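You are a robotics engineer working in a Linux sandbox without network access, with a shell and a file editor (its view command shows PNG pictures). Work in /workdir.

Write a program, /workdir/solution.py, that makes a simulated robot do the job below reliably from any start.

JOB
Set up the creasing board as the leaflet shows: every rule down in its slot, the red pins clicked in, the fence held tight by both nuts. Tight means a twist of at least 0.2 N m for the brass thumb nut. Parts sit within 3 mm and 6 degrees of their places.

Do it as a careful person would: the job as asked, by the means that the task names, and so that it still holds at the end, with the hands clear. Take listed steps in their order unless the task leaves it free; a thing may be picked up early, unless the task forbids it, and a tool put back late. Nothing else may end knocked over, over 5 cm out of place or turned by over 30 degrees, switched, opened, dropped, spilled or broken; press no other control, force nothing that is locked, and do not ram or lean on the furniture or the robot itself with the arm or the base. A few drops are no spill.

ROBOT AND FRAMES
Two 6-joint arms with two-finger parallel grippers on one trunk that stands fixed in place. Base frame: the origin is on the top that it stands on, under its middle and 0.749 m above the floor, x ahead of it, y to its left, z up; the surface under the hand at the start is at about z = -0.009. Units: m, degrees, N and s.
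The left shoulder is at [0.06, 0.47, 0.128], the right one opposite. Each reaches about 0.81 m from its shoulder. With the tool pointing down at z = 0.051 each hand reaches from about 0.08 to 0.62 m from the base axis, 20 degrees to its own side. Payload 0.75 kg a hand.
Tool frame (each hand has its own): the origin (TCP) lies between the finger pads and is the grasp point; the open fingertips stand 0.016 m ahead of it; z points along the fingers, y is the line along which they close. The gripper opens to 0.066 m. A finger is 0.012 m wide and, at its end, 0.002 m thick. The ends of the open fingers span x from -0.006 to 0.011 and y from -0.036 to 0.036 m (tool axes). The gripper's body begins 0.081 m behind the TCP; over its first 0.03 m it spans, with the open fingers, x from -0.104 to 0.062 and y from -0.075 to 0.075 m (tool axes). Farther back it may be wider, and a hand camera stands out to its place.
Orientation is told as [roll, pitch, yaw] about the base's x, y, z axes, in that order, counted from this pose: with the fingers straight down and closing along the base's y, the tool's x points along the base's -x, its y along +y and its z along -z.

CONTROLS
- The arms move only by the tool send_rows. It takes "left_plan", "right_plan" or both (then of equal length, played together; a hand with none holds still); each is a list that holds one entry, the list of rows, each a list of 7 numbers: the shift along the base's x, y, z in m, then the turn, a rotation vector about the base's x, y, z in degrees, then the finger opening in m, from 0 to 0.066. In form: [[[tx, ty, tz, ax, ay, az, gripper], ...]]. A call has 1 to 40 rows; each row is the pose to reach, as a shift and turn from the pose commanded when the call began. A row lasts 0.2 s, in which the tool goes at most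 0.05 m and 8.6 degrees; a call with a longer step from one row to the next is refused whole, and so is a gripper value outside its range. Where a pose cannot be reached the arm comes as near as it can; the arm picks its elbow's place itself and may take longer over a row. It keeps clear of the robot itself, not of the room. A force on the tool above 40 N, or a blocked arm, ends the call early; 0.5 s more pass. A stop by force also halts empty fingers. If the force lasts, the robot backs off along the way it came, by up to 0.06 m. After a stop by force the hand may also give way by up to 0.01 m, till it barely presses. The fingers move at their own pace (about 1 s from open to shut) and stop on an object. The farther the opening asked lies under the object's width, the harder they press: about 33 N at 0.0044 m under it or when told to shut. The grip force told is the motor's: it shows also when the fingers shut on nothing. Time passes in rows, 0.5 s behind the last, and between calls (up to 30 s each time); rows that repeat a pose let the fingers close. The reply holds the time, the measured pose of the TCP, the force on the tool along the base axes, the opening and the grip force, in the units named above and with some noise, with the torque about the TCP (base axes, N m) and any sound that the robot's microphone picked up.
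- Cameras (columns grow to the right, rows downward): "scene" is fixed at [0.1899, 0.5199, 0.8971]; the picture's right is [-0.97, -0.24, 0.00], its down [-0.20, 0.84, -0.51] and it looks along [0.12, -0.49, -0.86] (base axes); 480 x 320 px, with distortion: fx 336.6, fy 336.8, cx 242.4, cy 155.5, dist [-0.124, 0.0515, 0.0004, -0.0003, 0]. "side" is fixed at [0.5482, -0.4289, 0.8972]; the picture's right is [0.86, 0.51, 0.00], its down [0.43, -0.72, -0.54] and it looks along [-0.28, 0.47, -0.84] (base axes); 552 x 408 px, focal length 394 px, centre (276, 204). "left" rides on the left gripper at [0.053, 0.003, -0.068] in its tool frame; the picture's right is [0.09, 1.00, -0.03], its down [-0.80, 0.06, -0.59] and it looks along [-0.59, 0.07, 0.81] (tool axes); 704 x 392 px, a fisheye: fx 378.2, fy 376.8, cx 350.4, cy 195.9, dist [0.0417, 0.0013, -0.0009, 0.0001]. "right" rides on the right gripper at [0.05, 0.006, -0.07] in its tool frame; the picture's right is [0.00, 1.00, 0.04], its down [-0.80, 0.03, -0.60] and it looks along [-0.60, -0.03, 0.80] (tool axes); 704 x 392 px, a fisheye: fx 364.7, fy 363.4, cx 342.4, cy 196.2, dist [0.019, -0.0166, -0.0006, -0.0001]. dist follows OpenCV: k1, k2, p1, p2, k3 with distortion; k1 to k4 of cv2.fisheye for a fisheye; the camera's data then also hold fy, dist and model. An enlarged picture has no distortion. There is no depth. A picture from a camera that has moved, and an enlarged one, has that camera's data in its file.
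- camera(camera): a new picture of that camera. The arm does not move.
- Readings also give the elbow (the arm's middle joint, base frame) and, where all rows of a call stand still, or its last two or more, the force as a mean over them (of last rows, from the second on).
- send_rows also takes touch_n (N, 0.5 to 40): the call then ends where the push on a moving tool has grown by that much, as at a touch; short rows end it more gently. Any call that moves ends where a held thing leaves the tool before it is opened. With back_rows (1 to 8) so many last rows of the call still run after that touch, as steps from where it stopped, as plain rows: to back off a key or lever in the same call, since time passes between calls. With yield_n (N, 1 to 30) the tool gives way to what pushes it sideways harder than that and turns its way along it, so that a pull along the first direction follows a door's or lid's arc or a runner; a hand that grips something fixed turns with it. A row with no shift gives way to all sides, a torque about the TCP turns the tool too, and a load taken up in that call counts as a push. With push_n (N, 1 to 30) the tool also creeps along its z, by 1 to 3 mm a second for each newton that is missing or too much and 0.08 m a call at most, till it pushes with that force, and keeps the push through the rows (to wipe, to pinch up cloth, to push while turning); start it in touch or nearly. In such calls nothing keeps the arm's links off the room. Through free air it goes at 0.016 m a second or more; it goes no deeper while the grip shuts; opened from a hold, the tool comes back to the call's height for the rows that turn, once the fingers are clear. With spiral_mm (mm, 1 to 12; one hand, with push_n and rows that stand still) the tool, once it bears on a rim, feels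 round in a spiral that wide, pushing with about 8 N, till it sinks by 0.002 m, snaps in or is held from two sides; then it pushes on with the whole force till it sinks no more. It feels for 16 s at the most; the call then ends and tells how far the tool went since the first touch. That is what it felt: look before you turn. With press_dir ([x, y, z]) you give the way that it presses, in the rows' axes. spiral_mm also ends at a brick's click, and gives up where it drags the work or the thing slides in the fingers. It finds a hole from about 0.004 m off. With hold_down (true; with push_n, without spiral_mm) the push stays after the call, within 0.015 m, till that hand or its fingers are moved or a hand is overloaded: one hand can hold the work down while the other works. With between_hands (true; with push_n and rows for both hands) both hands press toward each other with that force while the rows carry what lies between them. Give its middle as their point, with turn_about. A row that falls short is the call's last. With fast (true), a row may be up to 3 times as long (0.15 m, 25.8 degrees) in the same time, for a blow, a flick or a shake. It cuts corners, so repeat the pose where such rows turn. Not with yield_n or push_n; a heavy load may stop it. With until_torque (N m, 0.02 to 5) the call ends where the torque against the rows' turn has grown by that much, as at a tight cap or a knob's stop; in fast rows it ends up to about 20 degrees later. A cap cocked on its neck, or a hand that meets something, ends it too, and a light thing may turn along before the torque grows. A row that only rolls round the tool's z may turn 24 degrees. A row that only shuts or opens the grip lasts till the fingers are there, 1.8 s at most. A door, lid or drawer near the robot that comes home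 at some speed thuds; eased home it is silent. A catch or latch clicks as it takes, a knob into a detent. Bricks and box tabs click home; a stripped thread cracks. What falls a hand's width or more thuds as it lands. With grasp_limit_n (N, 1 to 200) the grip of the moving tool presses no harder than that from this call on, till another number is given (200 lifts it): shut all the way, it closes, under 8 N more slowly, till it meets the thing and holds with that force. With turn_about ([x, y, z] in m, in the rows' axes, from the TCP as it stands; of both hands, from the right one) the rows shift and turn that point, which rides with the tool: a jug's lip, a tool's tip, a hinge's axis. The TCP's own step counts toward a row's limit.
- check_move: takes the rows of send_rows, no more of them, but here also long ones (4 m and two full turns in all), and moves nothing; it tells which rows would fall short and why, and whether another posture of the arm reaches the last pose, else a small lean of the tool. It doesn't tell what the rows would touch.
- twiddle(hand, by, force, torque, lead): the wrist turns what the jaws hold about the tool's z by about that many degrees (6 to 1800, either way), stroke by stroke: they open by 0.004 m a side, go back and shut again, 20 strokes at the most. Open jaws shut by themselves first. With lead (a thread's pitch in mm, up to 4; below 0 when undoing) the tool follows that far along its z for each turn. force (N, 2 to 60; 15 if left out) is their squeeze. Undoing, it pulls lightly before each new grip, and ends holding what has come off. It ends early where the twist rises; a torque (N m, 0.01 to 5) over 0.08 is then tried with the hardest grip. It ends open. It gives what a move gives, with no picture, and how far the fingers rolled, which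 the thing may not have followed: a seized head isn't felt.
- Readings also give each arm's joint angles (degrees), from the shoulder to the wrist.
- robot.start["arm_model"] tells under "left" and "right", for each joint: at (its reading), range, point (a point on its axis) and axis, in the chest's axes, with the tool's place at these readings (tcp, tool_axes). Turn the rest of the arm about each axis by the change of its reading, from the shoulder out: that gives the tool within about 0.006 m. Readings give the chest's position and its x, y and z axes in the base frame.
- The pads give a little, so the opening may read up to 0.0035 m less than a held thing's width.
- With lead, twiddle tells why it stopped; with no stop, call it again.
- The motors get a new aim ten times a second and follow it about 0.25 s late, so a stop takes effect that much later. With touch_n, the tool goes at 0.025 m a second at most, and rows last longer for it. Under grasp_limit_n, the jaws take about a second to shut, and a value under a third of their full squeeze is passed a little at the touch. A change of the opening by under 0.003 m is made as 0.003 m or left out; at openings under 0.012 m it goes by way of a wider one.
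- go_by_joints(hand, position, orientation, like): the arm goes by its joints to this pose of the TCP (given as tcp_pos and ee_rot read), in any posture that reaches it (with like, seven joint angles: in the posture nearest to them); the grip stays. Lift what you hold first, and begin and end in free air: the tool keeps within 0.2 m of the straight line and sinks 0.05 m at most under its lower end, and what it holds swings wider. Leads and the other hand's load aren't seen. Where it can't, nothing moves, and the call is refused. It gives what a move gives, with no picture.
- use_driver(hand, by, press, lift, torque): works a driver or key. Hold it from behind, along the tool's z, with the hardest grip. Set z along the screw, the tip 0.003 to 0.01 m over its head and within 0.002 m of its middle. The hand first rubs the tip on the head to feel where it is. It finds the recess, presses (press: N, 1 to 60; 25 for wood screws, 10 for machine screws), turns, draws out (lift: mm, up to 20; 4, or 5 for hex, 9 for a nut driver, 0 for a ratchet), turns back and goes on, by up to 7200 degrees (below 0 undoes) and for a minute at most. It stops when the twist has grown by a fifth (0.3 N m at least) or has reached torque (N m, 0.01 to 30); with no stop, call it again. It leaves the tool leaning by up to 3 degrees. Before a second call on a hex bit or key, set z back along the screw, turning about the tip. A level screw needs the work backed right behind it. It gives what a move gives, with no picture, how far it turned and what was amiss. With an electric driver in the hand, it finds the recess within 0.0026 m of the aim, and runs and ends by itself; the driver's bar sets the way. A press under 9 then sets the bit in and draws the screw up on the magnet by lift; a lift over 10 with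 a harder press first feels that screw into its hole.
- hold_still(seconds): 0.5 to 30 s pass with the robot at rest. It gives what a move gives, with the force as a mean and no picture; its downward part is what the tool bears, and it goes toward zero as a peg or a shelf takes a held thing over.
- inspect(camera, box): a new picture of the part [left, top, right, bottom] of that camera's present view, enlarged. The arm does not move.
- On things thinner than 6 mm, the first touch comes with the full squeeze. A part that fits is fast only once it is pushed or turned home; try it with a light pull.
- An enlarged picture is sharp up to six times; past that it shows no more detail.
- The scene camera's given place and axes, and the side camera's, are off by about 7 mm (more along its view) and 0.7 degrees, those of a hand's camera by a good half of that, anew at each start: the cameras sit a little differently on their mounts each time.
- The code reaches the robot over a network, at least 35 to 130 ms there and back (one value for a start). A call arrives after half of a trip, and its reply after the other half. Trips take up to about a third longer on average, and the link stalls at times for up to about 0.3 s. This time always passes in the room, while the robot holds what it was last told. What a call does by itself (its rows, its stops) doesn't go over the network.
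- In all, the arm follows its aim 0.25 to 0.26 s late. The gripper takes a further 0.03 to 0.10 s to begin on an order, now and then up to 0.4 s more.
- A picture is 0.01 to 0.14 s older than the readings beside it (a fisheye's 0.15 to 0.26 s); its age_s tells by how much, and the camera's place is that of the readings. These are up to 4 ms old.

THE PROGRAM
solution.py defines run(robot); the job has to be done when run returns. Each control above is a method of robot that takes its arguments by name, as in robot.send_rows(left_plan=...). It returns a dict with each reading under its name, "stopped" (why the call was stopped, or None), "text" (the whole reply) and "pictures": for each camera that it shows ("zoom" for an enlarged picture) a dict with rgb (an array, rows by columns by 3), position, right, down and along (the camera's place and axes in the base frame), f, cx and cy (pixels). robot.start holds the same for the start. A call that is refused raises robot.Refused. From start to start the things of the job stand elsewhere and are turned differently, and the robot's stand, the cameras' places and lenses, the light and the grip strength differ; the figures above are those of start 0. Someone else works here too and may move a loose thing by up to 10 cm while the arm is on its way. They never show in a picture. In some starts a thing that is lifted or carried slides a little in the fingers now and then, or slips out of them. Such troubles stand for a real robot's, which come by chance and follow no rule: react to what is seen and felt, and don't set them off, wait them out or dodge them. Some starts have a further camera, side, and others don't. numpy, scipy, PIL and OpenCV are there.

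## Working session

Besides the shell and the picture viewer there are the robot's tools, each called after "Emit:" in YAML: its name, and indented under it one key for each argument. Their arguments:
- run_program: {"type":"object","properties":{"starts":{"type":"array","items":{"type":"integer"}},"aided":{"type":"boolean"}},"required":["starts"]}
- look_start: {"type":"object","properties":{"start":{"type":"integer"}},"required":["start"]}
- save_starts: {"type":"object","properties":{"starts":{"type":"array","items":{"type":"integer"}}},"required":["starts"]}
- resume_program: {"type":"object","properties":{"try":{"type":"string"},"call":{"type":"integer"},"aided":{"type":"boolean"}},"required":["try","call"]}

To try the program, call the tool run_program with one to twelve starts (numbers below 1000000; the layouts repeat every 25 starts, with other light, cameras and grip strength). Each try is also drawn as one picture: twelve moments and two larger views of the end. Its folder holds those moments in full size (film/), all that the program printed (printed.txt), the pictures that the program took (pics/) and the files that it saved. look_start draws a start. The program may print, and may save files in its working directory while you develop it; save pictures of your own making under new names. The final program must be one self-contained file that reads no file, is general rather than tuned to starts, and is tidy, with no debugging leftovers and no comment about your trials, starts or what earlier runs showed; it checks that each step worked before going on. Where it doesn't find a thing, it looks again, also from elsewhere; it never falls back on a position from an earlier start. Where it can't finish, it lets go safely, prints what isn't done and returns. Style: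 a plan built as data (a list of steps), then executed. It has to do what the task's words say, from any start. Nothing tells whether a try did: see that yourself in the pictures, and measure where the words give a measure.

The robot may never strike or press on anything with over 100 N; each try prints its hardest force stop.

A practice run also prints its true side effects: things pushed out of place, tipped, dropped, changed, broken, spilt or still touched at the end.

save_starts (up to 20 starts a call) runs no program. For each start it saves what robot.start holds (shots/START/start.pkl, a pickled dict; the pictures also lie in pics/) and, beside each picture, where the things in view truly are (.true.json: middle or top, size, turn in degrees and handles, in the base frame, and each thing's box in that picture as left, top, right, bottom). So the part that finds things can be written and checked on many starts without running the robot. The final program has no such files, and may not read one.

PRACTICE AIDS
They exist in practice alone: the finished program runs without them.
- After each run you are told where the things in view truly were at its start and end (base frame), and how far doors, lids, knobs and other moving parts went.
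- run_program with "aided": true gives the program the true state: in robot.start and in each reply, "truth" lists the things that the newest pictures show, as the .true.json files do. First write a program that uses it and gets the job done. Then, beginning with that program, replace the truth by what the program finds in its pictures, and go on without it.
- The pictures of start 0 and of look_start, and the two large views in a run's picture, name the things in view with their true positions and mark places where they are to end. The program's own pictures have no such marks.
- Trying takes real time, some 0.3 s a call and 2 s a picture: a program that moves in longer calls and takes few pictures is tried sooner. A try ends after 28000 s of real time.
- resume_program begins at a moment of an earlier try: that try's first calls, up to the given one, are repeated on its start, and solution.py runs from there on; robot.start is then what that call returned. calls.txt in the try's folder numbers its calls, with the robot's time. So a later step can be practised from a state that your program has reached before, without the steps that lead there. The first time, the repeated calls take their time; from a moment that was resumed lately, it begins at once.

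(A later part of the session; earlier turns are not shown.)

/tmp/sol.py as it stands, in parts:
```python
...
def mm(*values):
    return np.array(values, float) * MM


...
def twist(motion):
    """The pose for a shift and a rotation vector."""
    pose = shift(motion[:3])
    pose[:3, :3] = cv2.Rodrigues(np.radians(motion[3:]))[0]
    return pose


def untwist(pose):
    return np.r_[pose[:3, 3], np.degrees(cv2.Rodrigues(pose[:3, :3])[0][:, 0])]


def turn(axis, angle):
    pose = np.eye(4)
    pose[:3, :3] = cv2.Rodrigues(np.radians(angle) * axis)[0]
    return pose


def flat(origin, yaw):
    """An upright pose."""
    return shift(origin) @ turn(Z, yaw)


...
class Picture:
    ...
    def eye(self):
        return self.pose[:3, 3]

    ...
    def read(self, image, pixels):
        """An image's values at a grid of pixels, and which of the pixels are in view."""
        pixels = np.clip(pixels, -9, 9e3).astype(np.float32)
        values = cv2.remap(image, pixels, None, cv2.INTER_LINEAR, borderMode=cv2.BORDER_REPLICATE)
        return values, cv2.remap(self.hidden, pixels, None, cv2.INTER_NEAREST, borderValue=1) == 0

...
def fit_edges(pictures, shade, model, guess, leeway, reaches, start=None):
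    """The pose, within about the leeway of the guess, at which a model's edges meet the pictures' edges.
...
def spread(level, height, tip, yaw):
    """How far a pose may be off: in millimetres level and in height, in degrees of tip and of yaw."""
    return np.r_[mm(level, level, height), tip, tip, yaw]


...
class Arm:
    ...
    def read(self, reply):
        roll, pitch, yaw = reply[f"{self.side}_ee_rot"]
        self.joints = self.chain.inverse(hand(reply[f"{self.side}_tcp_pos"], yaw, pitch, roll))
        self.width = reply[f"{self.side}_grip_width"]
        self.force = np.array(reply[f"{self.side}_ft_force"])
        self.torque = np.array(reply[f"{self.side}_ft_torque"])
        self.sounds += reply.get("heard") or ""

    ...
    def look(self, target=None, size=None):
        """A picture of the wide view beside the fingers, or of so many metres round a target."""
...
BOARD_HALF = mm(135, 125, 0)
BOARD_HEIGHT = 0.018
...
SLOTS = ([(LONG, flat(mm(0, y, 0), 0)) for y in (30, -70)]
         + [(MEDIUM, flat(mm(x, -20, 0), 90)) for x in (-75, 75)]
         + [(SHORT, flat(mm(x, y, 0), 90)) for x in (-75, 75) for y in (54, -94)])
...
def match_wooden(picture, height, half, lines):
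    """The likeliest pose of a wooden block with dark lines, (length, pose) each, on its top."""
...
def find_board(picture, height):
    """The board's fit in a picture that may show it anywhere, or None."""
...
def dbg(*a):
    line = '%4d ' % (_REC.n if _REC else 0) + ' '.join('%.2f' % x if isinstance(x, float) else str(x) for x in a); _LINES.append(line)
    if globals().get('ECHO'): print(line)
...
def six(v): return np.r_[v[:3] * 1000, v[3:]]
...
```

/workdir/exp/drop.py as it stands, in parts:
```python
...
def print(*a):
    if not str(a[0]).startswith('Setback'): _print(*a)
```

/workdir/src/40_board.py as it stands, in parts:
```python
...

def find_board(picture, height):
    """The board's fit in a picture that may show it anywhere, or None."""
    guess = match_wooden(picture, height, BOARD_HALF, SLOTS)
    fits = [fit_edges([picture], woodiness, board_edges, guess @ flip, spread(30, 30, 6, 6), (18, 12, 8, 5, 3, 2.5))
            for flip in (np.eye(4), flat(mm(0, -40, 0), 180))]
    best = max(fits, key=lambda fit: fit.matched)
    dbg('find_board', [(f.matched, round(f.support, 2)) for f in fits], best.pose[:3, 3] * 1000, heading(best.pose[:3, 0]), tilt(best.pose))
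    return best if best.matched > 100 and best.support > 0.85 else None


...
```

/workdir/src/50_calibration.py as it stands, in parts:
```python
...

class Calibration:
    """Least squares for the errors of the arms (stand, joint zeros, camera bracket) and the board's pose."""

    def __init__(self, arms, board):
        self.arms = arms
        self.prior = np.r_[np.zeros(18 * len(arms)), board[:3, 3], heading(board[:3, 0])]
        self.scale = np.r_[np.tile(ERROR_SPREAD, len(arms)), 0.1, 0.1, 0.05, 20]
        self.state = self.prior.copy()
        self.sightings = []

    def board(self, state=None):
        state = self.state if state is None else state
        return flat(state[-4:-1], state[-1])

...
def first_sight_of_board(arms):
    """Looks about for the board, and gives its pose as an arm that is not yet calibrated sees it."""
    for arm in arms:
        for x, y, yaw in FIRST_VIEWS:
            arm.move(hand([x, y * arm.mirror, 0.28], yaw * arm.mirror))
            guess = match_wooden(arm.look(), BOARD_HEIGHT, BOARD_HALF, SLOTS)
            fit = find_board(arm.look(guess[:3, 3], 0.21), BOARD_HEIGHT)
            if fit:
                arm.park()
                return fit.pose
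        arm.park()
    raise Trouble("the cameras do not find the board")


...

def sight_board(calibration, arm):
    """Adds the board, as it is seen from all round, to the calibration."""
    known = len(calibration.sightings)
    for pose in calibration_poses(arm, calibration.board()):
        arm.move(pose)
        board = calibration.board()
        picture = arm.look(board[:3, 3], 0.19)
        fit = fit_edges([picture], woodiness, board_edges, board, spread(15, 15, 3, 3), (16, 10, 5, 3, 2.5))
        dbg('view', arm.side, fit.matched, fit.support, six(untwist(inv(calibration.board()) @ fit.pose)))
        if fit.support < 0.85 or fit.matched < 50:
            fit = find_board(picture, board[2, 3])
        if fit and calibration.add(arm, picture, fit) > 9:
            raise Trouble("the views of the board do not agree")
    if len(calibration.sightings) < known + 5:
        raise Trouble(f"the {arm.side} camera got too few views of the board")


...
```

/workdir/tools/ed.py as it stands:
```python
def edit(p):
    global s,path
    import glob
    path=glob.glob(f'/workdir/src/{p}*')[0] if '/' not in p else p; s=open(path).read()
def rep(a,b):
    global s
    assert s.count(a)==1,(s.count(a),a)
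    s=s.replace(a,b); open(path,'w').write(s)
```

```bash
cd /workdir/tools && python3 - <<'E'
import glob,re,collections
rows=[]
for f in sorted(glob.glob('/workdir/runs/0[34]*/dbg.txt')):
    t=open(f).read().splitlines()
    for side in('left','right'):
        v=[]
        for l in t:
            if f' view {side}' in l: w=l.split(); v.append((int(w[3]),float(w[4])))
            if f'fingers {side}' in l or 'too few' in l: break
        if v: rows.append((sum(m>=50 and s>=.85 for m,s in v),len(v),f.split('/')[3],side,v))
for r in sorted(rows)[:22]: print(r)
E
```

```text
(2, 8, '049_start448', 'right', [(52, 0.19), (27, 0.14), (13, 0.1), (6, 0.11), (48, 1.0), (72, 0.31), (77, 0.96), (66, 0.89)])
(4, 7, '037_start223', 'right', [(202, 0.8), (116, 0.87), (28, 1.0), (53, 1.0), (180, 0.84), (61, 0.98), (99, 0.96)])
(4, 7, '041_start302', 'right', [(31, 0.17), (34, 0.17), (58, 0.27), (213, 1.0), (192, 0.99), (224, 0.99), (237, 0.98)])
(5, 7, '037_start201', 'left', [(162, 0.81), (226, 0.97), (182, 0.92), (229, 0.92), (211, 0.94), (245, 0.93), (176, 0.84)])
(5, 7, '041_start223', 'right', [(35, 0.19), (116, 0.89), (4, 0.67), (55, 1.0), (174, 0.97), (70, 0.99), (91, 0.99)])
(5, 7, '041_start301', 'left', [(54, 0.4), (186, 0.94), (278, 0.99), (271, 0.99), (219, 0.94), (289, 0.96), (169, 0.83)])
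(5, 7, '041_start301', 'right', [(11, 0.06), (77, 0.38), (160, 0.98), (220, 0.97), (193, 0.98), (201, 0.96), (166, 0.88)])
(5, 7, '041_start302', 'left', [(30, 0.2), (80, 0.37), (193, 0.98), (235, 0.99), (212, 0.97), (279, 0.99), (213, 0.95)])
(5, 7, '041_start304', 'right', [(18, 0.09), (9, 0.05), (160, 0.99), (207, 0.99), (188, 0.97), (105, 1.0), (168, 1.0)])
(5, 7, '041_start306', 'right', [(64, 0.35), (68, 0.34), (140, 0.97), (139, 1.0), (225, 0.97), (149, 0.97), (93, 0.92)])
(5, 7, '041_start309', 'right', [(6, 0.03), (75, 0.47), (166, 0.99), (242, 1.0), (178, 0.99), (164, 1.0), (179, 0.97)])
(6, 7, '035_start103', 'right', [(191, 0.82), (240, 0.99), (214, 1.0), (240, 1.0), (202, 0.96), (231, 0.99), (223, 0.95)])
(6, 7, '035_start104', 'right', [(215, 0.84), (175, 0.97), (155, 0.96), (206, 1.0), (179, 0.91), (149, 0.99), (171, 0.93)])
(6, 7, '035_start105', 'left', [(153, 0.8), (219, 0.9), (300, 0.99), (190, 0.98), (194, 0.95), (259, 0.94), (211, 0.87)])
(6, 7, '035_start105', 'right', [(121, 0.57), (220, 0.98), (191, 0.95), (197, 0.93), (181, 0.98), (156, 0.88), (194, 0.87)])
(6, 7, '035_start107', 'right', [(172, 0.76), (151, 0.99), (134, 1.0), (138, 1.0), (224, 0.95), (120, 0.99), (125, 0.98)])
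(6, 7, '035_start108', 'right', [(46, 0.21), (151, 0.98), (102, 1.0), (108, 1.0), (211, 0.95), (79, 1.0), (80, 0.99)])
(6, 7, '035_start109', 'right', [(206, 0.83), (174, 0.99), (164, 0.95), (218, 1.0), (176, 0.98), (199, 1.0), (191, 0.99)])
(6, 7, '035_start111', 'right', [(189, 0.76), (178, 0.99), (148, 0.99), (198, 0.99), (208, 0.97), (127, 0.99), (148, 0.95)])
(6, 7, '035_start112', 'right', [(202, 0.82), (177, 0.98), (162, 0.99), (201, 1.0), (212, 0.99), (169, 0.97), (166, 0.96)])
(6, 7, '035_start116', 'right', [(202, 0.81), (157, 0.99), (154, 0.99), (200, 1.0), (213, 0.98), (155, 1.0), (162, 0.99)])
(6, 7, '035_start117', 'right', [(180, 0.79), (127, 1.0), (110, 0.99), (88, 1.0), (180, 0.99), (62, 1.0), (126, 0.98)])
```

```bash
cd /workdir/tools && python3 - <<'E'
from ed import *
edit('50')
rep('''

class Calibration:''','''# Turns about its right and its down by which the camera of an arm that is not yet calibrated may be off.
SQUINTS = sorted(itertools.product(range(-8, 9, 2), repeat=2), key=norm)


class Calibration:''')
rep('''def sight_board(calibration, arm):''','''def spot_board(picture, board):
    """The fit of the board at this pose in a picture that may be aimed some degrees off, or None."""
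    for squint in SQUINTS:
        guess = picture.pose @ twist(np.r_[0.0, 0.0, 0.0, squint, 0.0]) @ inv(picture.pose) @ board
        fit = fit_edges([picture], woodiness, board_edges, guess, spread(15, 15, 3, 3), (16, 10, 5, 3, 2.5))
        if fit.support > 0.85 and fit.matched > 40:
            dbg('view', squint, fit.matched, fit.support, six(untwist(inv(board) @ fit.pose)))
            return fit
    dbg('view missed')
    return None


def sight_board(calibration, arm):''')
rep('''        picture = arm.look(board[:3, 3], 0.19)
        fit = fit_edges([picture], woodiness, board_edges, board, spread(15, 15, 3, 3), (16, 10, 5, 3, 2.5))
        dbg('view', arm.side, fit.matched, fit.support, six(untwist(inv(calibration.board()) @ fit.pose)))
        if fit.support < 0.85 or fit.matched < 50:
            fit = find_board(picture, board[2, 3])
''','''        picture = arm.look(board[:3, 3], 0.19)
        fit = spot_board(picture, board)
''')
rep("fit = find_board(arm.look(guess[:3, 3], 0.21), BOARD_HEIGHT)","fit = find_board(arm.look(guess[:3, 3], 0.21))")
edit('40')
rep('''def find_board(picture, height):
    """The board's fit in a picture that may show it anywhere, or None."""
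    guess = match_wooden(picture, height, BOARD_HALF, SLOTS)
    fits = [fit_edges([picture], woodiness, board_edges, guess @ flip, spread(30, 30, 6, 6), (18, 12, 8, 5, 3, 2.5))
            for flip in (np.eye(4), flat(mm(0, -40, 0), 180))]''','''def find_board(picture):
    """The board's fit in a picture that may show it anywhere, or None."""
    guess = match_wooden(picture, BOARD_HEIGHT, BOARD_HALF, SLOTS)
    mix_ups = [flat(mm(0, -40, 0), 180)] + [turn(Z, yaw) for yaw in range(0, 360, 90)]
    fits = [fit_edges([picture], woodiness, board_edges, guess @ mix_up, spread(30, 30, 6, 6), (18, 12, 8, 5, 3, 2.5))
            for mix_up in mix_ups]''')
E
cd /workdir; grep -n "find_board" src/*.py; sed -n 1,20p src/50_calibration.py; cat src/70_handling.py
```

```text
src/40_board.py:82:def find_board(picture):
src/40_board.py:89:    dbg('find_board', [(f.matched, round(f.support, 2)) for f in fits], best.pose[:3, 3] * 1000, heading(best.pose[:3, 0]), tilt(best.pose))
src/50_calibration.py:69:            fit = find_board(arm.look(guess[:3, 3], 0.21))
# ------------------------------------------------------------------------------------- calibration

ERROR_SPREAD = np.r_[mm(5, 5, 5), 0.3, 0.3, 0.3, 0.7, 0.5, 0.5, 3, 3, 3, mm(3, 3, 7), 0.5, 0.5, 0.5]
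ERROR_PROBE = 0.01
FIRST_VIEWS = [(0.30, 0.12, 0), (0.26, 0.04, -60), (0.34, 0.10, -150), (0.30, 0.28, 0)]
# Hand poses counted along the way from the shoulder to the board: back, aside, height, yaw, lean, roll.
CALIBRATION_VIEWS = [(0.05, 0.00, 0.21, 0, 0, 0), (0.26, 0.10, 0.13, -20, -28, 0),
                     (0.20, -0.08, 0.24, 20, -15, 0), (0.08, 0.00, 0.24, 60, 15, 20),
                     (0.04, 0.00, 0.14, 150, 0, 0), (0.00, -0.04, 0.11, 80, 0, 0),
                     (0.03, 0.00, 0.11, 0, 0, 0), (0.08, 0.00, 0.24, -60, 15, -20),
                     (0.04, 0.00, 0.14, -150, 0, 0), (0.00, 0.04, 0.11, -80, 0, 0)]
# Turns about its right and its down by which the camera of an arm that is not yet calibrated may be off.
SQUINTS = sorted(itertools.product(range(-8, 9, 2), repeat=2), key=norm)


class Calibration:
    """Least squares for the errors of the arms (stand, joint zeros, camera bracket) and the board's pose."""

    def __init__(self, arms, board):
        self.arms = arms
# ---------------------------------------------------------------------------------- choosing holds

# Where on the board a part can wait for the other hand or for a better hold; rules and pins lie there.
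FREE_SPOTS = [flat(mm(x, y, 0), yaw) for x, y, yaw in ((0, -20, 0), (0, 66, 0), (0, -98, 0), (-106, -20, 90), (106, -20, 90))]
STOPOVERS = (RULE_PLACES
             + [Place(kind, lifted(spot, MM) @ ON_SIDE) for kind in RULES.values() for spot in FREE_SPOTS]
             + [Place(PIN, lifted(spot, height) @ turn(Z, yaw) @ turn(Y, lean))
                for spot in FREE_SPOTS for yaw in (-90, 90) for height, lean in ((0.015, 40), (0.007, 90))]
             + [Place(FENCE, shift(mm(0, y, 21))) for y in (-94, -40, 0)]
             + [Place(NUT, lifted(spot, 0.007)) for spot in FREE_SPOTS])
STOPOVER_COST = 24
HANDOVER_COST = 30
HOVER = 0.035
NO_WAY = (np.inf, None)


@dataclass(eq=False)
class Load:
    """A part in a hand: where it is to go, the hold that was meant, and its pose in the tool frame."""
    target: Place
    hold: Hold
    pose: np.ndarray

    @property
    def kind(self):
        return self.target.kind


def opening_for(hold):
    return max(hold.width + (0.010 if hold.takes else 0.014), 0.02)


def jaw_points(pose, hold):
    """The room that the open fingertips need, and all that lies between them."""
    span = opening_for(hold) / 2 + 0.003
    return apply(pose @ hold.tool, grid((-0.002, -span), (0.011, span + MM), 0.002).reshape(-1, 3) + 0.013 * Z)


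def is_hemmed_in(bench, pose, hold):
    return bench.clearance(jaw_points(pose, hold)) < MM


def awkwardness(bench, arm, tool, rise=HOVER):
    """A cost, about in degrees of lean, of coming straight down to this tool pose."""
    lean = 180 - tilt(tool)
    if lean > 42 or not arm.reaches(lifted(tool, rise), -2):
        return np.inf
    joints, room = arm.joints_for(tool), bench.room(arm, tool)
    if room < 0 or abs(joints[5]) > 162 or not arm.reaches(tool):
        return np.inf
    return lean + 0.02 * abs(joints[5]) + max(0, 55 - joints[2]) + 1500 * max(0, 0.02 - room)


def crowding(pictures, kind, pose):
    """Makes a function that tells how much of the fingers' way down no picture shows to be free."""
    maps = []
    for picture in pictures:
        hues = cv2.GaussianBlur(picture.channel(chroma), (0, 0), 2)
        own = np.any([picture.silhouette(solid, 5) for solid in kind.at(pose)], 0)
        near = np.any([picture.silhouette(solid, 50) for solid in kind.at(pose)], 0) & ~own
        maps.append(np.float32(own | (norm(hues - np.median(hues[near], 0), axis=2) < 10)))
    finger = np.array([corners(mm(-4 - 0.36 * h, 0, 15.5 - h), mm(11 + 0.2 * h, 4 + 0.44 * h, 15.5 - h)) for h in (3, 12, 25, 45)])

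    def cost(tool, opening):
        points = apply(tool, np.hstack([(finger + opening / 2 * Y) * [1, side, 1] for side in (-1, 1)]))
        free = [np.multiply(*picture.read(image, picture.project(points))) for picture, image in zip(pictures, maps)]
        return (1 - np.max(free, 0)).mean(1) @ [120, 70, 40, 25] if free else 0.0

    return cost


def grasps(bench, kind, pose, pictures=()):
    """For each arm and hold that can get at a part: the cost, and the best of the part's equal poses."""
    def cost(arm, hold, pose):
        tool = pose @ hold.tool
        awkward = awkwardness(bench, arm, tool)
        if awkward == np.inf:
            return awkward
        scraping = max(0, floor - apply(tool, np.vstack(finger_solids(opening_for(hold))))[:, 2].min())
        failures = sum(norm(difference(tool, other) / spread(15, 15, 12, 12)) < 1 for other in bench.tried)
        hindrance = crowded(tool, opening_for(hold)) + 50 * is_hemmed_in(bench, pose, hold)
        return hold.cost + awkward / 2 + hindrance + 10 * scraping / MM + 10 * failures

    crowded, floor = crowding(pictures, kind, pose), np.vstack(kind.at(pose))[:, 2].min()
    poses = kind.alike(pose)
    options = [(*min(((cost(arm, hold, pose), pose) for pose in poses), key=first), arm, hold)
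               for arm in bench.arms for hold in kind.holds]
    return [option for option in options if option[0] < np.inf]


def best_seat(bench, arm, hold, place):
    """The cost of setting a part that is held so in a place, and the best of its equal poses there."""
    poses = place.kind.alike(bench.board.pose @ place.pose)
    return min(((awkwardness(bench, arm, pose @ hold.tool, place.entry + HOVER), pose) for pose in poses), key=first)


def delivery_costs(bench):
    """Makes a function that tells the cost of bringing a held part to a place, with any handovers."""
    @cache
    def cost(arm, hold, place):
        direct = best_seat(bench, arm, hold, place)[0]
        if direct < np.inf or not hold.takes:
            return direct
        return HANDOVER_COST + min(cost(bench.other(arm), take, place) for take in hold.takes)

    return cost


def next_leg(bench, place, pose, pictures):
    """The part's pose, the arm and the hold to take it by, and its target: its place or a stopover."""
    def cheapest(options, target):
        legs = [(cost + delivery(arm, hold, target), (pose, arm, hold, target)) for cost, pose, arm, hold in options]
        return min(legs, key=first, default=NO_WAY)

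    kind, delivery = place.kind, delivery_costs(bench)
    options = grasps(bench, kind, pose, pictures)
    best = cheapest(options, place)
    for stopover in STOPOVERS:
        if stopover.kind is kind and stopover not in [place, *bench.filled] and best[0] > STOPOVER_COST:
            cost, leg = cheapest(options, stopover)
            if cost + STOPOVER_COST < best[0]:
                onward, _ = cheapest(grasps(bench, kind, bench.board.pose @ stopover.pose), place)
                best = min(best, (cost + STOPOVER_COST + onward, leg), key=first)
    if best[0] == np.inf:
        raise Trouble(f"no hand can get at the {kind.name}")
    dbg('leg', best[0], best[1][1].side, kind.holds.index(best[1][2]), 'place' if best[1][3] is place else best[1][3].pose[:3, 3] * 1000)
    return best[1]


# ---------------------------------------------------------------------------------------- handling

HOLDER_LEEWAY = 0.043
WEDGED = 16.0
MISSES = [mm(x, y, 0) for x, y in ((0, 0), (0, 0), (1.6, 0), (-1.6, 0), (3.2, 0), (-3.2, 0),
                                   (0, 1.2), (0, -1.2), (0, 2.2), (0, -2.2), (4.8, 0), (-4.8, 0))]


def is_standing_rule(kind, hold):
    """Seen from above, such a rule shows no more than its top edge."""
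    return kind in RULES.values() and not hold.takes


def grips(arm, hold):
    return max(hold.width - 0.0035, 0.0003) < arm.width < hold.width + 0.0015


def close_on(arm, kind, pose, hold):
    """Shuts the fingers on a part, which squares it up between them, and gives its pose in the tool frame."""
    arm.grip(0.0)
    offset = untwist(inv(arm.pose) @ pose @ hold.tool)
    dbg('close', arm.width * 1000, six(offset))
    if not grips(arm, hold):
        raise Trouble(f"the fingers did not get the {kind.name}")
    return twist(offset * [1, 0, 1, 0, 1, 0]) @ inv(hold.tool)


def second_look(bench, arm, kind, pose, hold):
    """The part's pose as the hand that hovers over it sees it. A fence slid lengthwise still half fits."""
    pictures = [arm.look(pose[:3, 3], kind.radius + 0.04)]
    if is_standing_rule(kind, hold):
        there = fit_crest(pictures, kind, pose) is not None
    else:
        up = abs(pose[2, :3])
        fit = fit_part(pictures, kind, pose, np.r_[MM * (1.2 - up), np.degrees(0.0007 / kind.radius) * (0.1 + up)])
        note(hover=kind.name, pose=pose, fit=fit.pose, support=fit.support)
        dbg('hover', fit.matched, fit.support, six(difference(fit.pose, pose)))
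        there, pose = fit.support > (0.67 if kind is FENCE else 0.45) - 0.02 * bench.setbacks, fit.pose
    if not there:
        raise Trouble(f"the {kind.name} is no longer where it was")
    return pose


def take_hold(bench, arm, kind, pose, hold):
    """Comes down on a part, with narrower fingers if they are held up, and gives its pose in their grip."""
    arm.opening = opening_for(hold)
    bench.travel(arm, lifted(pose @ hold.tool, HOVER))
    pose = second_look(bench, arm, kind, pose, hold)
    if arm.lower(pose @ hold.tool, 0.018) > MM:
        arm.relax()
        arm.grip(hold.width + 0.004)
        if arm.creep(pose @ hold.tool) > 0.0045:
            raise Trouble(f"the fingers do not get down beside the {kind.name}")
    return close_on(arm, kind, pose, hold)


def holder_slide(bench):
    """The least slide of the holder after which the rules in it are clear of the arm's own base."""
    def cost(slide):
        moved = shift(slide) @ bench.holder.pose
        outline = apply(moved, holder_edges(Z)[:, :3])
        room = min(bench.board.distance(outline) - 0.006, -bench.beyond_leaflet(outline).max() - 0.01,
                   HOLDER_LEEWAY - norm(difference(moved, bench.holder_home)[:3]))
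        lack = ARM_BASE + 0.06 - min(base_distance(bench, moved @ place.pose) for place in bench.stock)
        return np.inf if slide.any() and room < 0 else norm(slide) + 4 * max(0, lack)

    return min(0.004 * grid((-11, -11), (12, 12), 1).reshape(-1, 3), key=cost)


def drag_clear(bench, arm, kind, pose, hold):
    """Sets the fingertips on a part that is hemmed in, and draws it into the open."""
    points = np.vstack([jaw_points(pose, hold), *kind.at(pose)])
    slide = max(polygon(25, 0, 16), key=lambda slide: bench.clearance(points + slide))
    dbg('DRAG', slide * 1000, bench.clearance(points + slide) * 1000)
    arm.opening = 0.007
    bench.travel(arm, lifted(pose @ hold.tool, HOVER))
    arm.lower(lifted(pose @ hold.tool, -0.005), 0.025)
    arm.creep(shift(slide) @ arm.pose, unit(slide), push=25)
    arm.move(lifted(arm.pose, 0.025), pace=0.008, free=False)
    bench.remember(shift(slide) @ pose)


def pick(bench, place, pose, pictures):
    """Lifts a part for its next leg. A rule first draws its holder along if the other rules need that."""
    pose, arm, hold, target = next_leg(bench, place, pose, pictures)
    bench.tried.append(pose @ hold.tool)
    if is_hemmed_in(bench, pose, hold) and len(bench.tried) % 3:
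        drag_clear(bench, arm, place.kind, pose, hold)
        raise Trouble(f"the {place.kind.name} was hemmed in")
    arm.load = Load(target, hold, take_hold(bench, arm, place.kind, pose, hold))
    count = len(bench.stock)
    bench.stock = [slot for slot in bench.stock if slot.kind is not place.kind or hold.takes
                   or norm(difference(bench.holder.pose @ slot.pose, pose)[:3]) > 0.02]
    note(stock=[HOLDER_PLACES.index(p) for p in bench.stock])
    if 0 < len(bench.stock) < count:
        slide = holder_slide(bench)
        dbg('slide', slide * 1000) if slide.any() else 0  #dev
        arm.creep(shift(slide) @ arm.pose, unit(slide), push=30)
        bench.holder.pose = shift(slide) @ bench.holder.pose
    draw_out(arm)


def release(arm):
    """Lets the arm go slack, opens the fingers and lifts them off."""
    arm.load = None
    arm.relax()
    arm.grip(min(arm.width + 0.013, OPEN))
    arm.move(lifted(arm.pose, 0.025), pace=0.008)


def see_load(arm):
    """Feels whether the part is still in the fingers, and looks how it sits in them now."""
    load = arm.load
    if not grips(arm, load.hold):
        raise Trouble(f"the {load.kind.name} has slipped")
    expected, closing = arm.pose @ load.pose, abs(load.pose[1, :3])
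    if is_standing_rule(load.kind, load.hold):
        arm.look(expected[:3, 3], load.kind.radius + 0.025); note(load=load.kind.name, pose=expected)  #dev
        return
    leeway = np.r_[MM * (2.2 - 2 * closing), 0.7 + 3 * closing]
    fit = fit_part([arm.look(expected[:3, 3], load.kind.radius + 0.025)], load.kind, expected, leeway)
    note(load=load.kind.name, pose=expected, fit=fit.pose, support=fit.support)
    dbg('load', arm.width * 1000, fit.matched, fit.support, six(untwist(inv(expected) @ fit.pose)))
    if fit.support > 0.5:
        load.pose = inv(arm.pose) @ fit.pose


def draw_out(arm):
    """Lifts the held part straight up. If it is wedged, it is tipped back past level and pulled again."""
    start = arm.pose
    for _ in range(3):
        arm.move(lifted(start, 0.022), pace=0.005, free=False)
        if -arm.force[2] < WEDGED:
            return
        dbg('WEDGED', arm.force)
        arm.move(start, pace=0.005, free=False)
        see_load(arm)
        _, _, axis, middle = (arm.pose @ arm.load.pose)[:3].T
        tip = shift(middle) @ twist(np.r_[0.002 * Z, np.degrees(np.cross(axis, Z) * axis[2])]) @ shift(-middle)
        start = tip @ arm.pose
        arm.move(tip @ start, pace=0.001, free=False)
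    release(arm)
    raise Trouble("the part is wedged")


def meeting(bench, giver):
    """Where the part is to be held out, and the other hand's hold. The two hands meet in a V."""
    taker, load, delivery = bench.other(giver), giver.load, delivery_costs(bench)
    best = NO_WAY
    for take in load.hold.takes:
        cost = delivery(taker, take, load.target)
        giving, taking = load.hold.tool[:3, 2], take.tool[:3, 2]
        vee = np.eye(4)
        vee[:3, :3] = unit(np.array([giving - taking, np.cross(giving, taking), -giving - taking]))
        for bearing in range(30, 151, 15) if cost < best[0] else ():
            part = flat([0.25, 0, bench.table + 0.14], bearing * taker.mirror) @ vee
            offer = part @ inv(load.pose)
            poses = [(arm, pose @ shift(back * Z)) for arm, pose in ((giver, offer), (taker, part @ take.tool)) for back in (0, -0.07)]
            margin = min(arm.margin(pose) for arm, pose in poses)
            if margin > 5 and min(bench.room(arm, pose) for arm, pose in poses) > 0.02:
                best = min(best, (cost + max(0, 25 - margin), (offer, take)), key=first)
    if best[1] is None:
        put_down(bench, giver)
        raise Trouble("the hands cannot meet")
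    return best[1]


def hold_out(bench, giver):
    """Holds the part out to the other hand, and gives the hold by which that is to take it."""
    offer, take = meeting(bench, giver)
    bench.travel(giver, offer)
    see_load(giver)
    return take


def top_evidence(arm):
    """Looks closely at a rule that is held flat. Above zero if the edge taken for its top is the bevelled one."""
    load, reach = arm.load, arm.load.kind.half[0] - 0.017
    pose = arm.pose @ load.pose @ shift(np.clip(apply(inv(load.pose), 0.03 * X)[0], -reach, reach) * X)
    picture = arm.look(pose[:3, 3], 0.021)
    top, foot = (bevel_clarity(picture, pose @ flip) for flip in (UPRIGHT, ON_HEAD))
    note(bevel='held', pose=pose, x=0, kind=load.kind.name)
    dbg('BEVEL', top, foot)
    return (top - foot) / (top + foot + 1e-9)


def find_top(bench, arm):
    """Finds out, in the light of two places, which edge of a rule that is held flat is its top."""
    see_load(arm)
    evidence, load = top_evidence(arm), arm.load
    hold_out(bench, arm)
    if evidence + top_evidence(arm) < 0:
        load.pose, load.hold = load.pose @ ON_HEAD, replace(load.hold, tool=ON_HEAD @ load.hold.tool)


def hand_over(bench, giver):
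    """Passes the part to the other hand, which takes it from another side."""
    taker, load = bench.other(giver), giver.load
    if load.kind in RULES.values():
        find_top(bench, giver)
    take = hold_out(bench, giver)
    pose = giver.pose @ load.pose
    taker.opening = opening_for(take)
    bench.travel(taker, pose @ take.tool @ shift(-0.07 * Z), alone=False)
    picture = taker.look(pose[:3, 3], load.kind.radius + 0.03)
    picture = picture.without([apply(giver.pose, solid) for solid in finger_solids(giver.width)], 6)
    fit = fit_part([picture], load.kind, pose, spread(1.5, 0.5, 1, 0.5))
    note(offered=load.kind.name, pose=pose, fit=fit.pose, support=fit.support)
    dbg('offered', fit.matched, fit.support, six(untwist(inv(pose) @ fit.pose)))
    pose = fit.pose if fit.support > 0.45 else pose
    grasp = pose @ take.tool
    taker.move(grasp @ shift(-0.028 * Z), pace=0.012)
    if taker.creep(grasp, grasp[:3, 2], push=22) > 0.003:
        raise Trouble("the taking hand was held up")
    taker.load, giver.load = Load(load.target, take, close_on(taker, load.kind, pose, take)), None
    giver.grip(opening_for(load.hold))
    giver.move(giver.pose @ shift(-0.02 * Z), giver.pose @ shift(-0.07 * Z), pace=0.012)
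    return taker


def feel_foot(arm, seat):
    """Stands the held rule on the board beside its seat, which levels it and tells how far it has slid."""
    load = arm.load
    beside = max((seat @ shift([0, aside, load.target.entry]) @ inv(load.pose) for aside in mm(-6, 6)), key=arm.margin)
    arm.move(lifted(beside, 0.025))
    slide = arm.lower(lifted(beside, -0.005), 0.017) - 0.005
    dbg('FOOT', slide * 1000)
    load.pose = load.pose @ shift(-slide * Z)
    arm.move(lifted(arm.pose, 0.015), pace=0.005, free=False)


def insert(bench, arm):
    """Lowers the held part onto its target, a little aside each time, until it has entered."""
    load, place = arm.load, arm.load.target
    target = inv(bench.board.pose) @ best_seat(bench, arm, load.hold, place)[1]

    def hover():
        bench.travel(arm, lifted(bench.board.pose @ target @ inv(load.pose), place.entry + HOVER))

    for attempt, miss in enumerate(MISSES):
        hover()
        see_load(arm)
        if not bench.track(bench.board, arm.look().without(load.kind.at(arm.pose @ load.pose), 8)):
            bench.locate(bench.board, arm)
            hover()
        seat = bench.board.pose @ target @ shift(place.play * miss) @ inv(load.pose)
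        left = arm.lower(lifted(seat, -0.004), place.entry + 0.016) - 0.004
        dbg('INSERT', load.kind.name, attempt, left * 1000)
        depth_known = attempt < 6 and not place.catch
        if left < 0.004 or (left < (place.entry + max(place.catch, 0.005)) / 2 and not depth_known):
            return True
        draw_out(arm)
        if is_standing_rule(load.kind, load.hold):
            feel_foot(arm, bench.board.pose @ target)
    return False


def put_down(bench, arm):
    """Lays the held part on the middle of the board."""
    pose = bench.vantage(arm, apply(bench.board.pose, mm(0, -20, 0)), 0.08)
    bench.travel(arm, pose)
    arm.creep(lifted(pose, -0.07))
    bench.remember(arm.pose @ arm.load.pose)
    release(arm)


def deliver(bench, arm):
    """Brings the held part to its target and lets it go."""
    target = arm.load.target
    while arm.load.hold.takes and best_seat(bench, arm, arm.load.hold, target)[0] == np.inf:
        arm = hand_over(bench, arm)
    if not insert(bench, arm):
        put_down(bench, arm)
        raise Trouble(f"the {target.kind.name} does not go into its place")
    bench.lead = target.pose
    bench.tried.clear()
    release(arm)


def recover(bench):
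    """Frees the hands after a trouble. A part that is still held as meant is kept for two more tries."""
    for arm in sorted(bench.arms, key=lambda arm: arm.load is not None):
        if arm.parked:
            continue
        arm.relax()
        if arm.load and arm.width < 0.0004:
            lost, arm.load = arm.pose @ arm.load.pose, None
            bench.remember(lifted(lost, bench.table + 0.015 - lost[2, 3]))
        if not arm.load:
            arm.grip(max(arm.opening, min(arm.width + 0.013, OPEN)))
        back = arm.pose @ shift(-0.05 * Z)
        if arm.reaches(back, -4):
            arm.move(back, pace=0.008)
        if arm.load and not (grips(arm, arm.load.hold) and bench.setbacks % 3):
            put_down(bench, arm)
        bench.park(arm)


# --------------------------------------------------------------------------------------- fastening

PITCH = 0.001
# By so much the fingers are pressed apart when they ride up on the corners of a nut that no longer turns.
RIDE_UP = 0.00035
# Torques about the tool's axis in N m, as read: the wrist's friction adds up to a tenth.
SNUG, TIGHT, FIRM = 0.17, 0.32, 0.40


def click_in(bench, place, pose):
    """Presses on a pin's head with the shut fingertips, ever harder, until it is heard to snap in."""
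    options = [(*best_seat(bench, arm, hold, place), arm, hold) for arm in bench.arms for hold in PIN.holds]
    _, seat, arm, hold = min(options, key=first)
    beyond = lifted(seat @ hold.tool, 0.007)
    arm.opening = 0.0
    bench.travel(arm, lifted(beyond, place.catch + HOVER))
    arm.lower(beyond, place.catch + 0.014)
    for push in range(10, 35, 3):
        if any("snap" in arm.sounds for arm in bench.arms):
            break
        arm.creep(beyond, push=push, stride=0.002)
    arm.creep(beyond, stride=0.002)
    dbg('CLICK', [a.sounds for a in bench.arms], push)
    arm.relax()
    arm.move(lifted(arm.pose, 0.025), pace=0.008)


def best_stroke(bench, pose, snug):
    """The nut's pose to begin at, the arm, the hold and the sweep of the handiest clockwise stroke.

    A loose nut asks for a long stroke, a snug one for an upright hand.
    """
    best = NO_WAY
    poses = [pose @ turn(Z, -angle) for angle in range(0, 360, 15)]
    for arm, hold in itertools.product(bench.arms, NUT.holds):
        costs, lean = [awkwardness(bench, arm, pose @ hold.tool) for pose in poses], 180 - tilt(hold.tool)
        for begin, steps in itertools.product(range(0, len(poses), 2), range(2, 21)):
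            cost = np.roll(costs, -begin)[:steps + 1].max() + (lean if snug else 180 / steps) + 3 * arm.parked
            best = min(best, (cost, (poses[begin], arm, hold, 15 * steps)), key=first)
    if best[1] is None:
        raise Trouble("no hand can turn the thumb nut")
    return best[1]


def screwed(pose, centre, angle):
    """A pose after a clockwise turn down the thread."""
    return flat(centre - angle / 360 * PITCH * Z, -angle) @ shift(-centre) @ pose


def felt_twist(arm):
    return -arm.torque @ arm.chain.forward(arm.joints)[:3, 2]


def run_down(arm, centre, sweep, slack):
    """Turns the gripped nut, feeling it once the slack is used up. Tells how far, and whether it came snug."""
    begin, width, angle, snug = arm.pose, arm.width, 0.0, False
    while angle < sweep and not snug:
        end = min(max(slack, angle + 15), sweep)
        angles = np.linspace(end, angle, int((end - angle) // 30) + 1, endpoint=False)[::-1]
        arm.move(*(screwed(begin, centre, angle) for angle in angles), free=False)
        angle, snug = end, felt_twist(arm) > SNUG or arm.width > width + RIDE_UP
        dbg('   turn', angle, felt_twist(arm), arm.width * 1000) if snug else 0  #dev
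    return angle, snug


def wring(arm, centre):
    """Turns the gripped nut bit by bit until it is firm or the fingers slip, and tells the twist that it bore."""
    width, twists = arm.width, [0.0, 0.0]
    while len(twists) < 15 and min(twists[-2:]) < FIRM and arm.width < width + RIDE_UP:
        arm.nudge(difference(screwed(arm.pose, centre, 3 if twists[-1] < TIGHT else 1.5), arm.pose))
        twists.append(felt_twist(arm))
        dbg('   wring', twists[-1], arm.width * 1000, arm.aim - arm.joints, arm.force)
    return np.minimum(twists[1:], twists[:-1]).max()


def screw_tight(bench, place, pose):
    """Runs a nut down its stud, stroke by stroke, and wrings it until it has been felt to be tight at two grips."""
    slack, snug, proofs = (bench.height_over(place, pose) - 0.0018) / PITCH * 360, False, 0
    for _ in range(60):
        pose, arm, hold, sweep = best_stroke(bench, flat(pose[:3, 3], heading(pose[:3, 0])), snug)
        grip = take_hold(bench, arm, NUT, pose, hold)
        centre = (arm.pose @ grip)[:3, 3]
        if snug:
            borne = wring(arm, centre)
            snug, proofs = borne > SNUG, proofs + (borne > TIGHT)
        else:
            turned, snug = run_down(arm, centre, sweep, slack)
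            slack -= turned
        pose = arm.pose @ grip
        dbg('stroke', arm.side, NUT.holds.index(hold), sweep, slack, snug, proofs, (pose - bench.board.pose @ place.pose)[:3, 3] * 1000, arm.force)
        release(arm)
        if proofs == 2:
            return
    raise Trouble("the thumb nut does not come tight")
```

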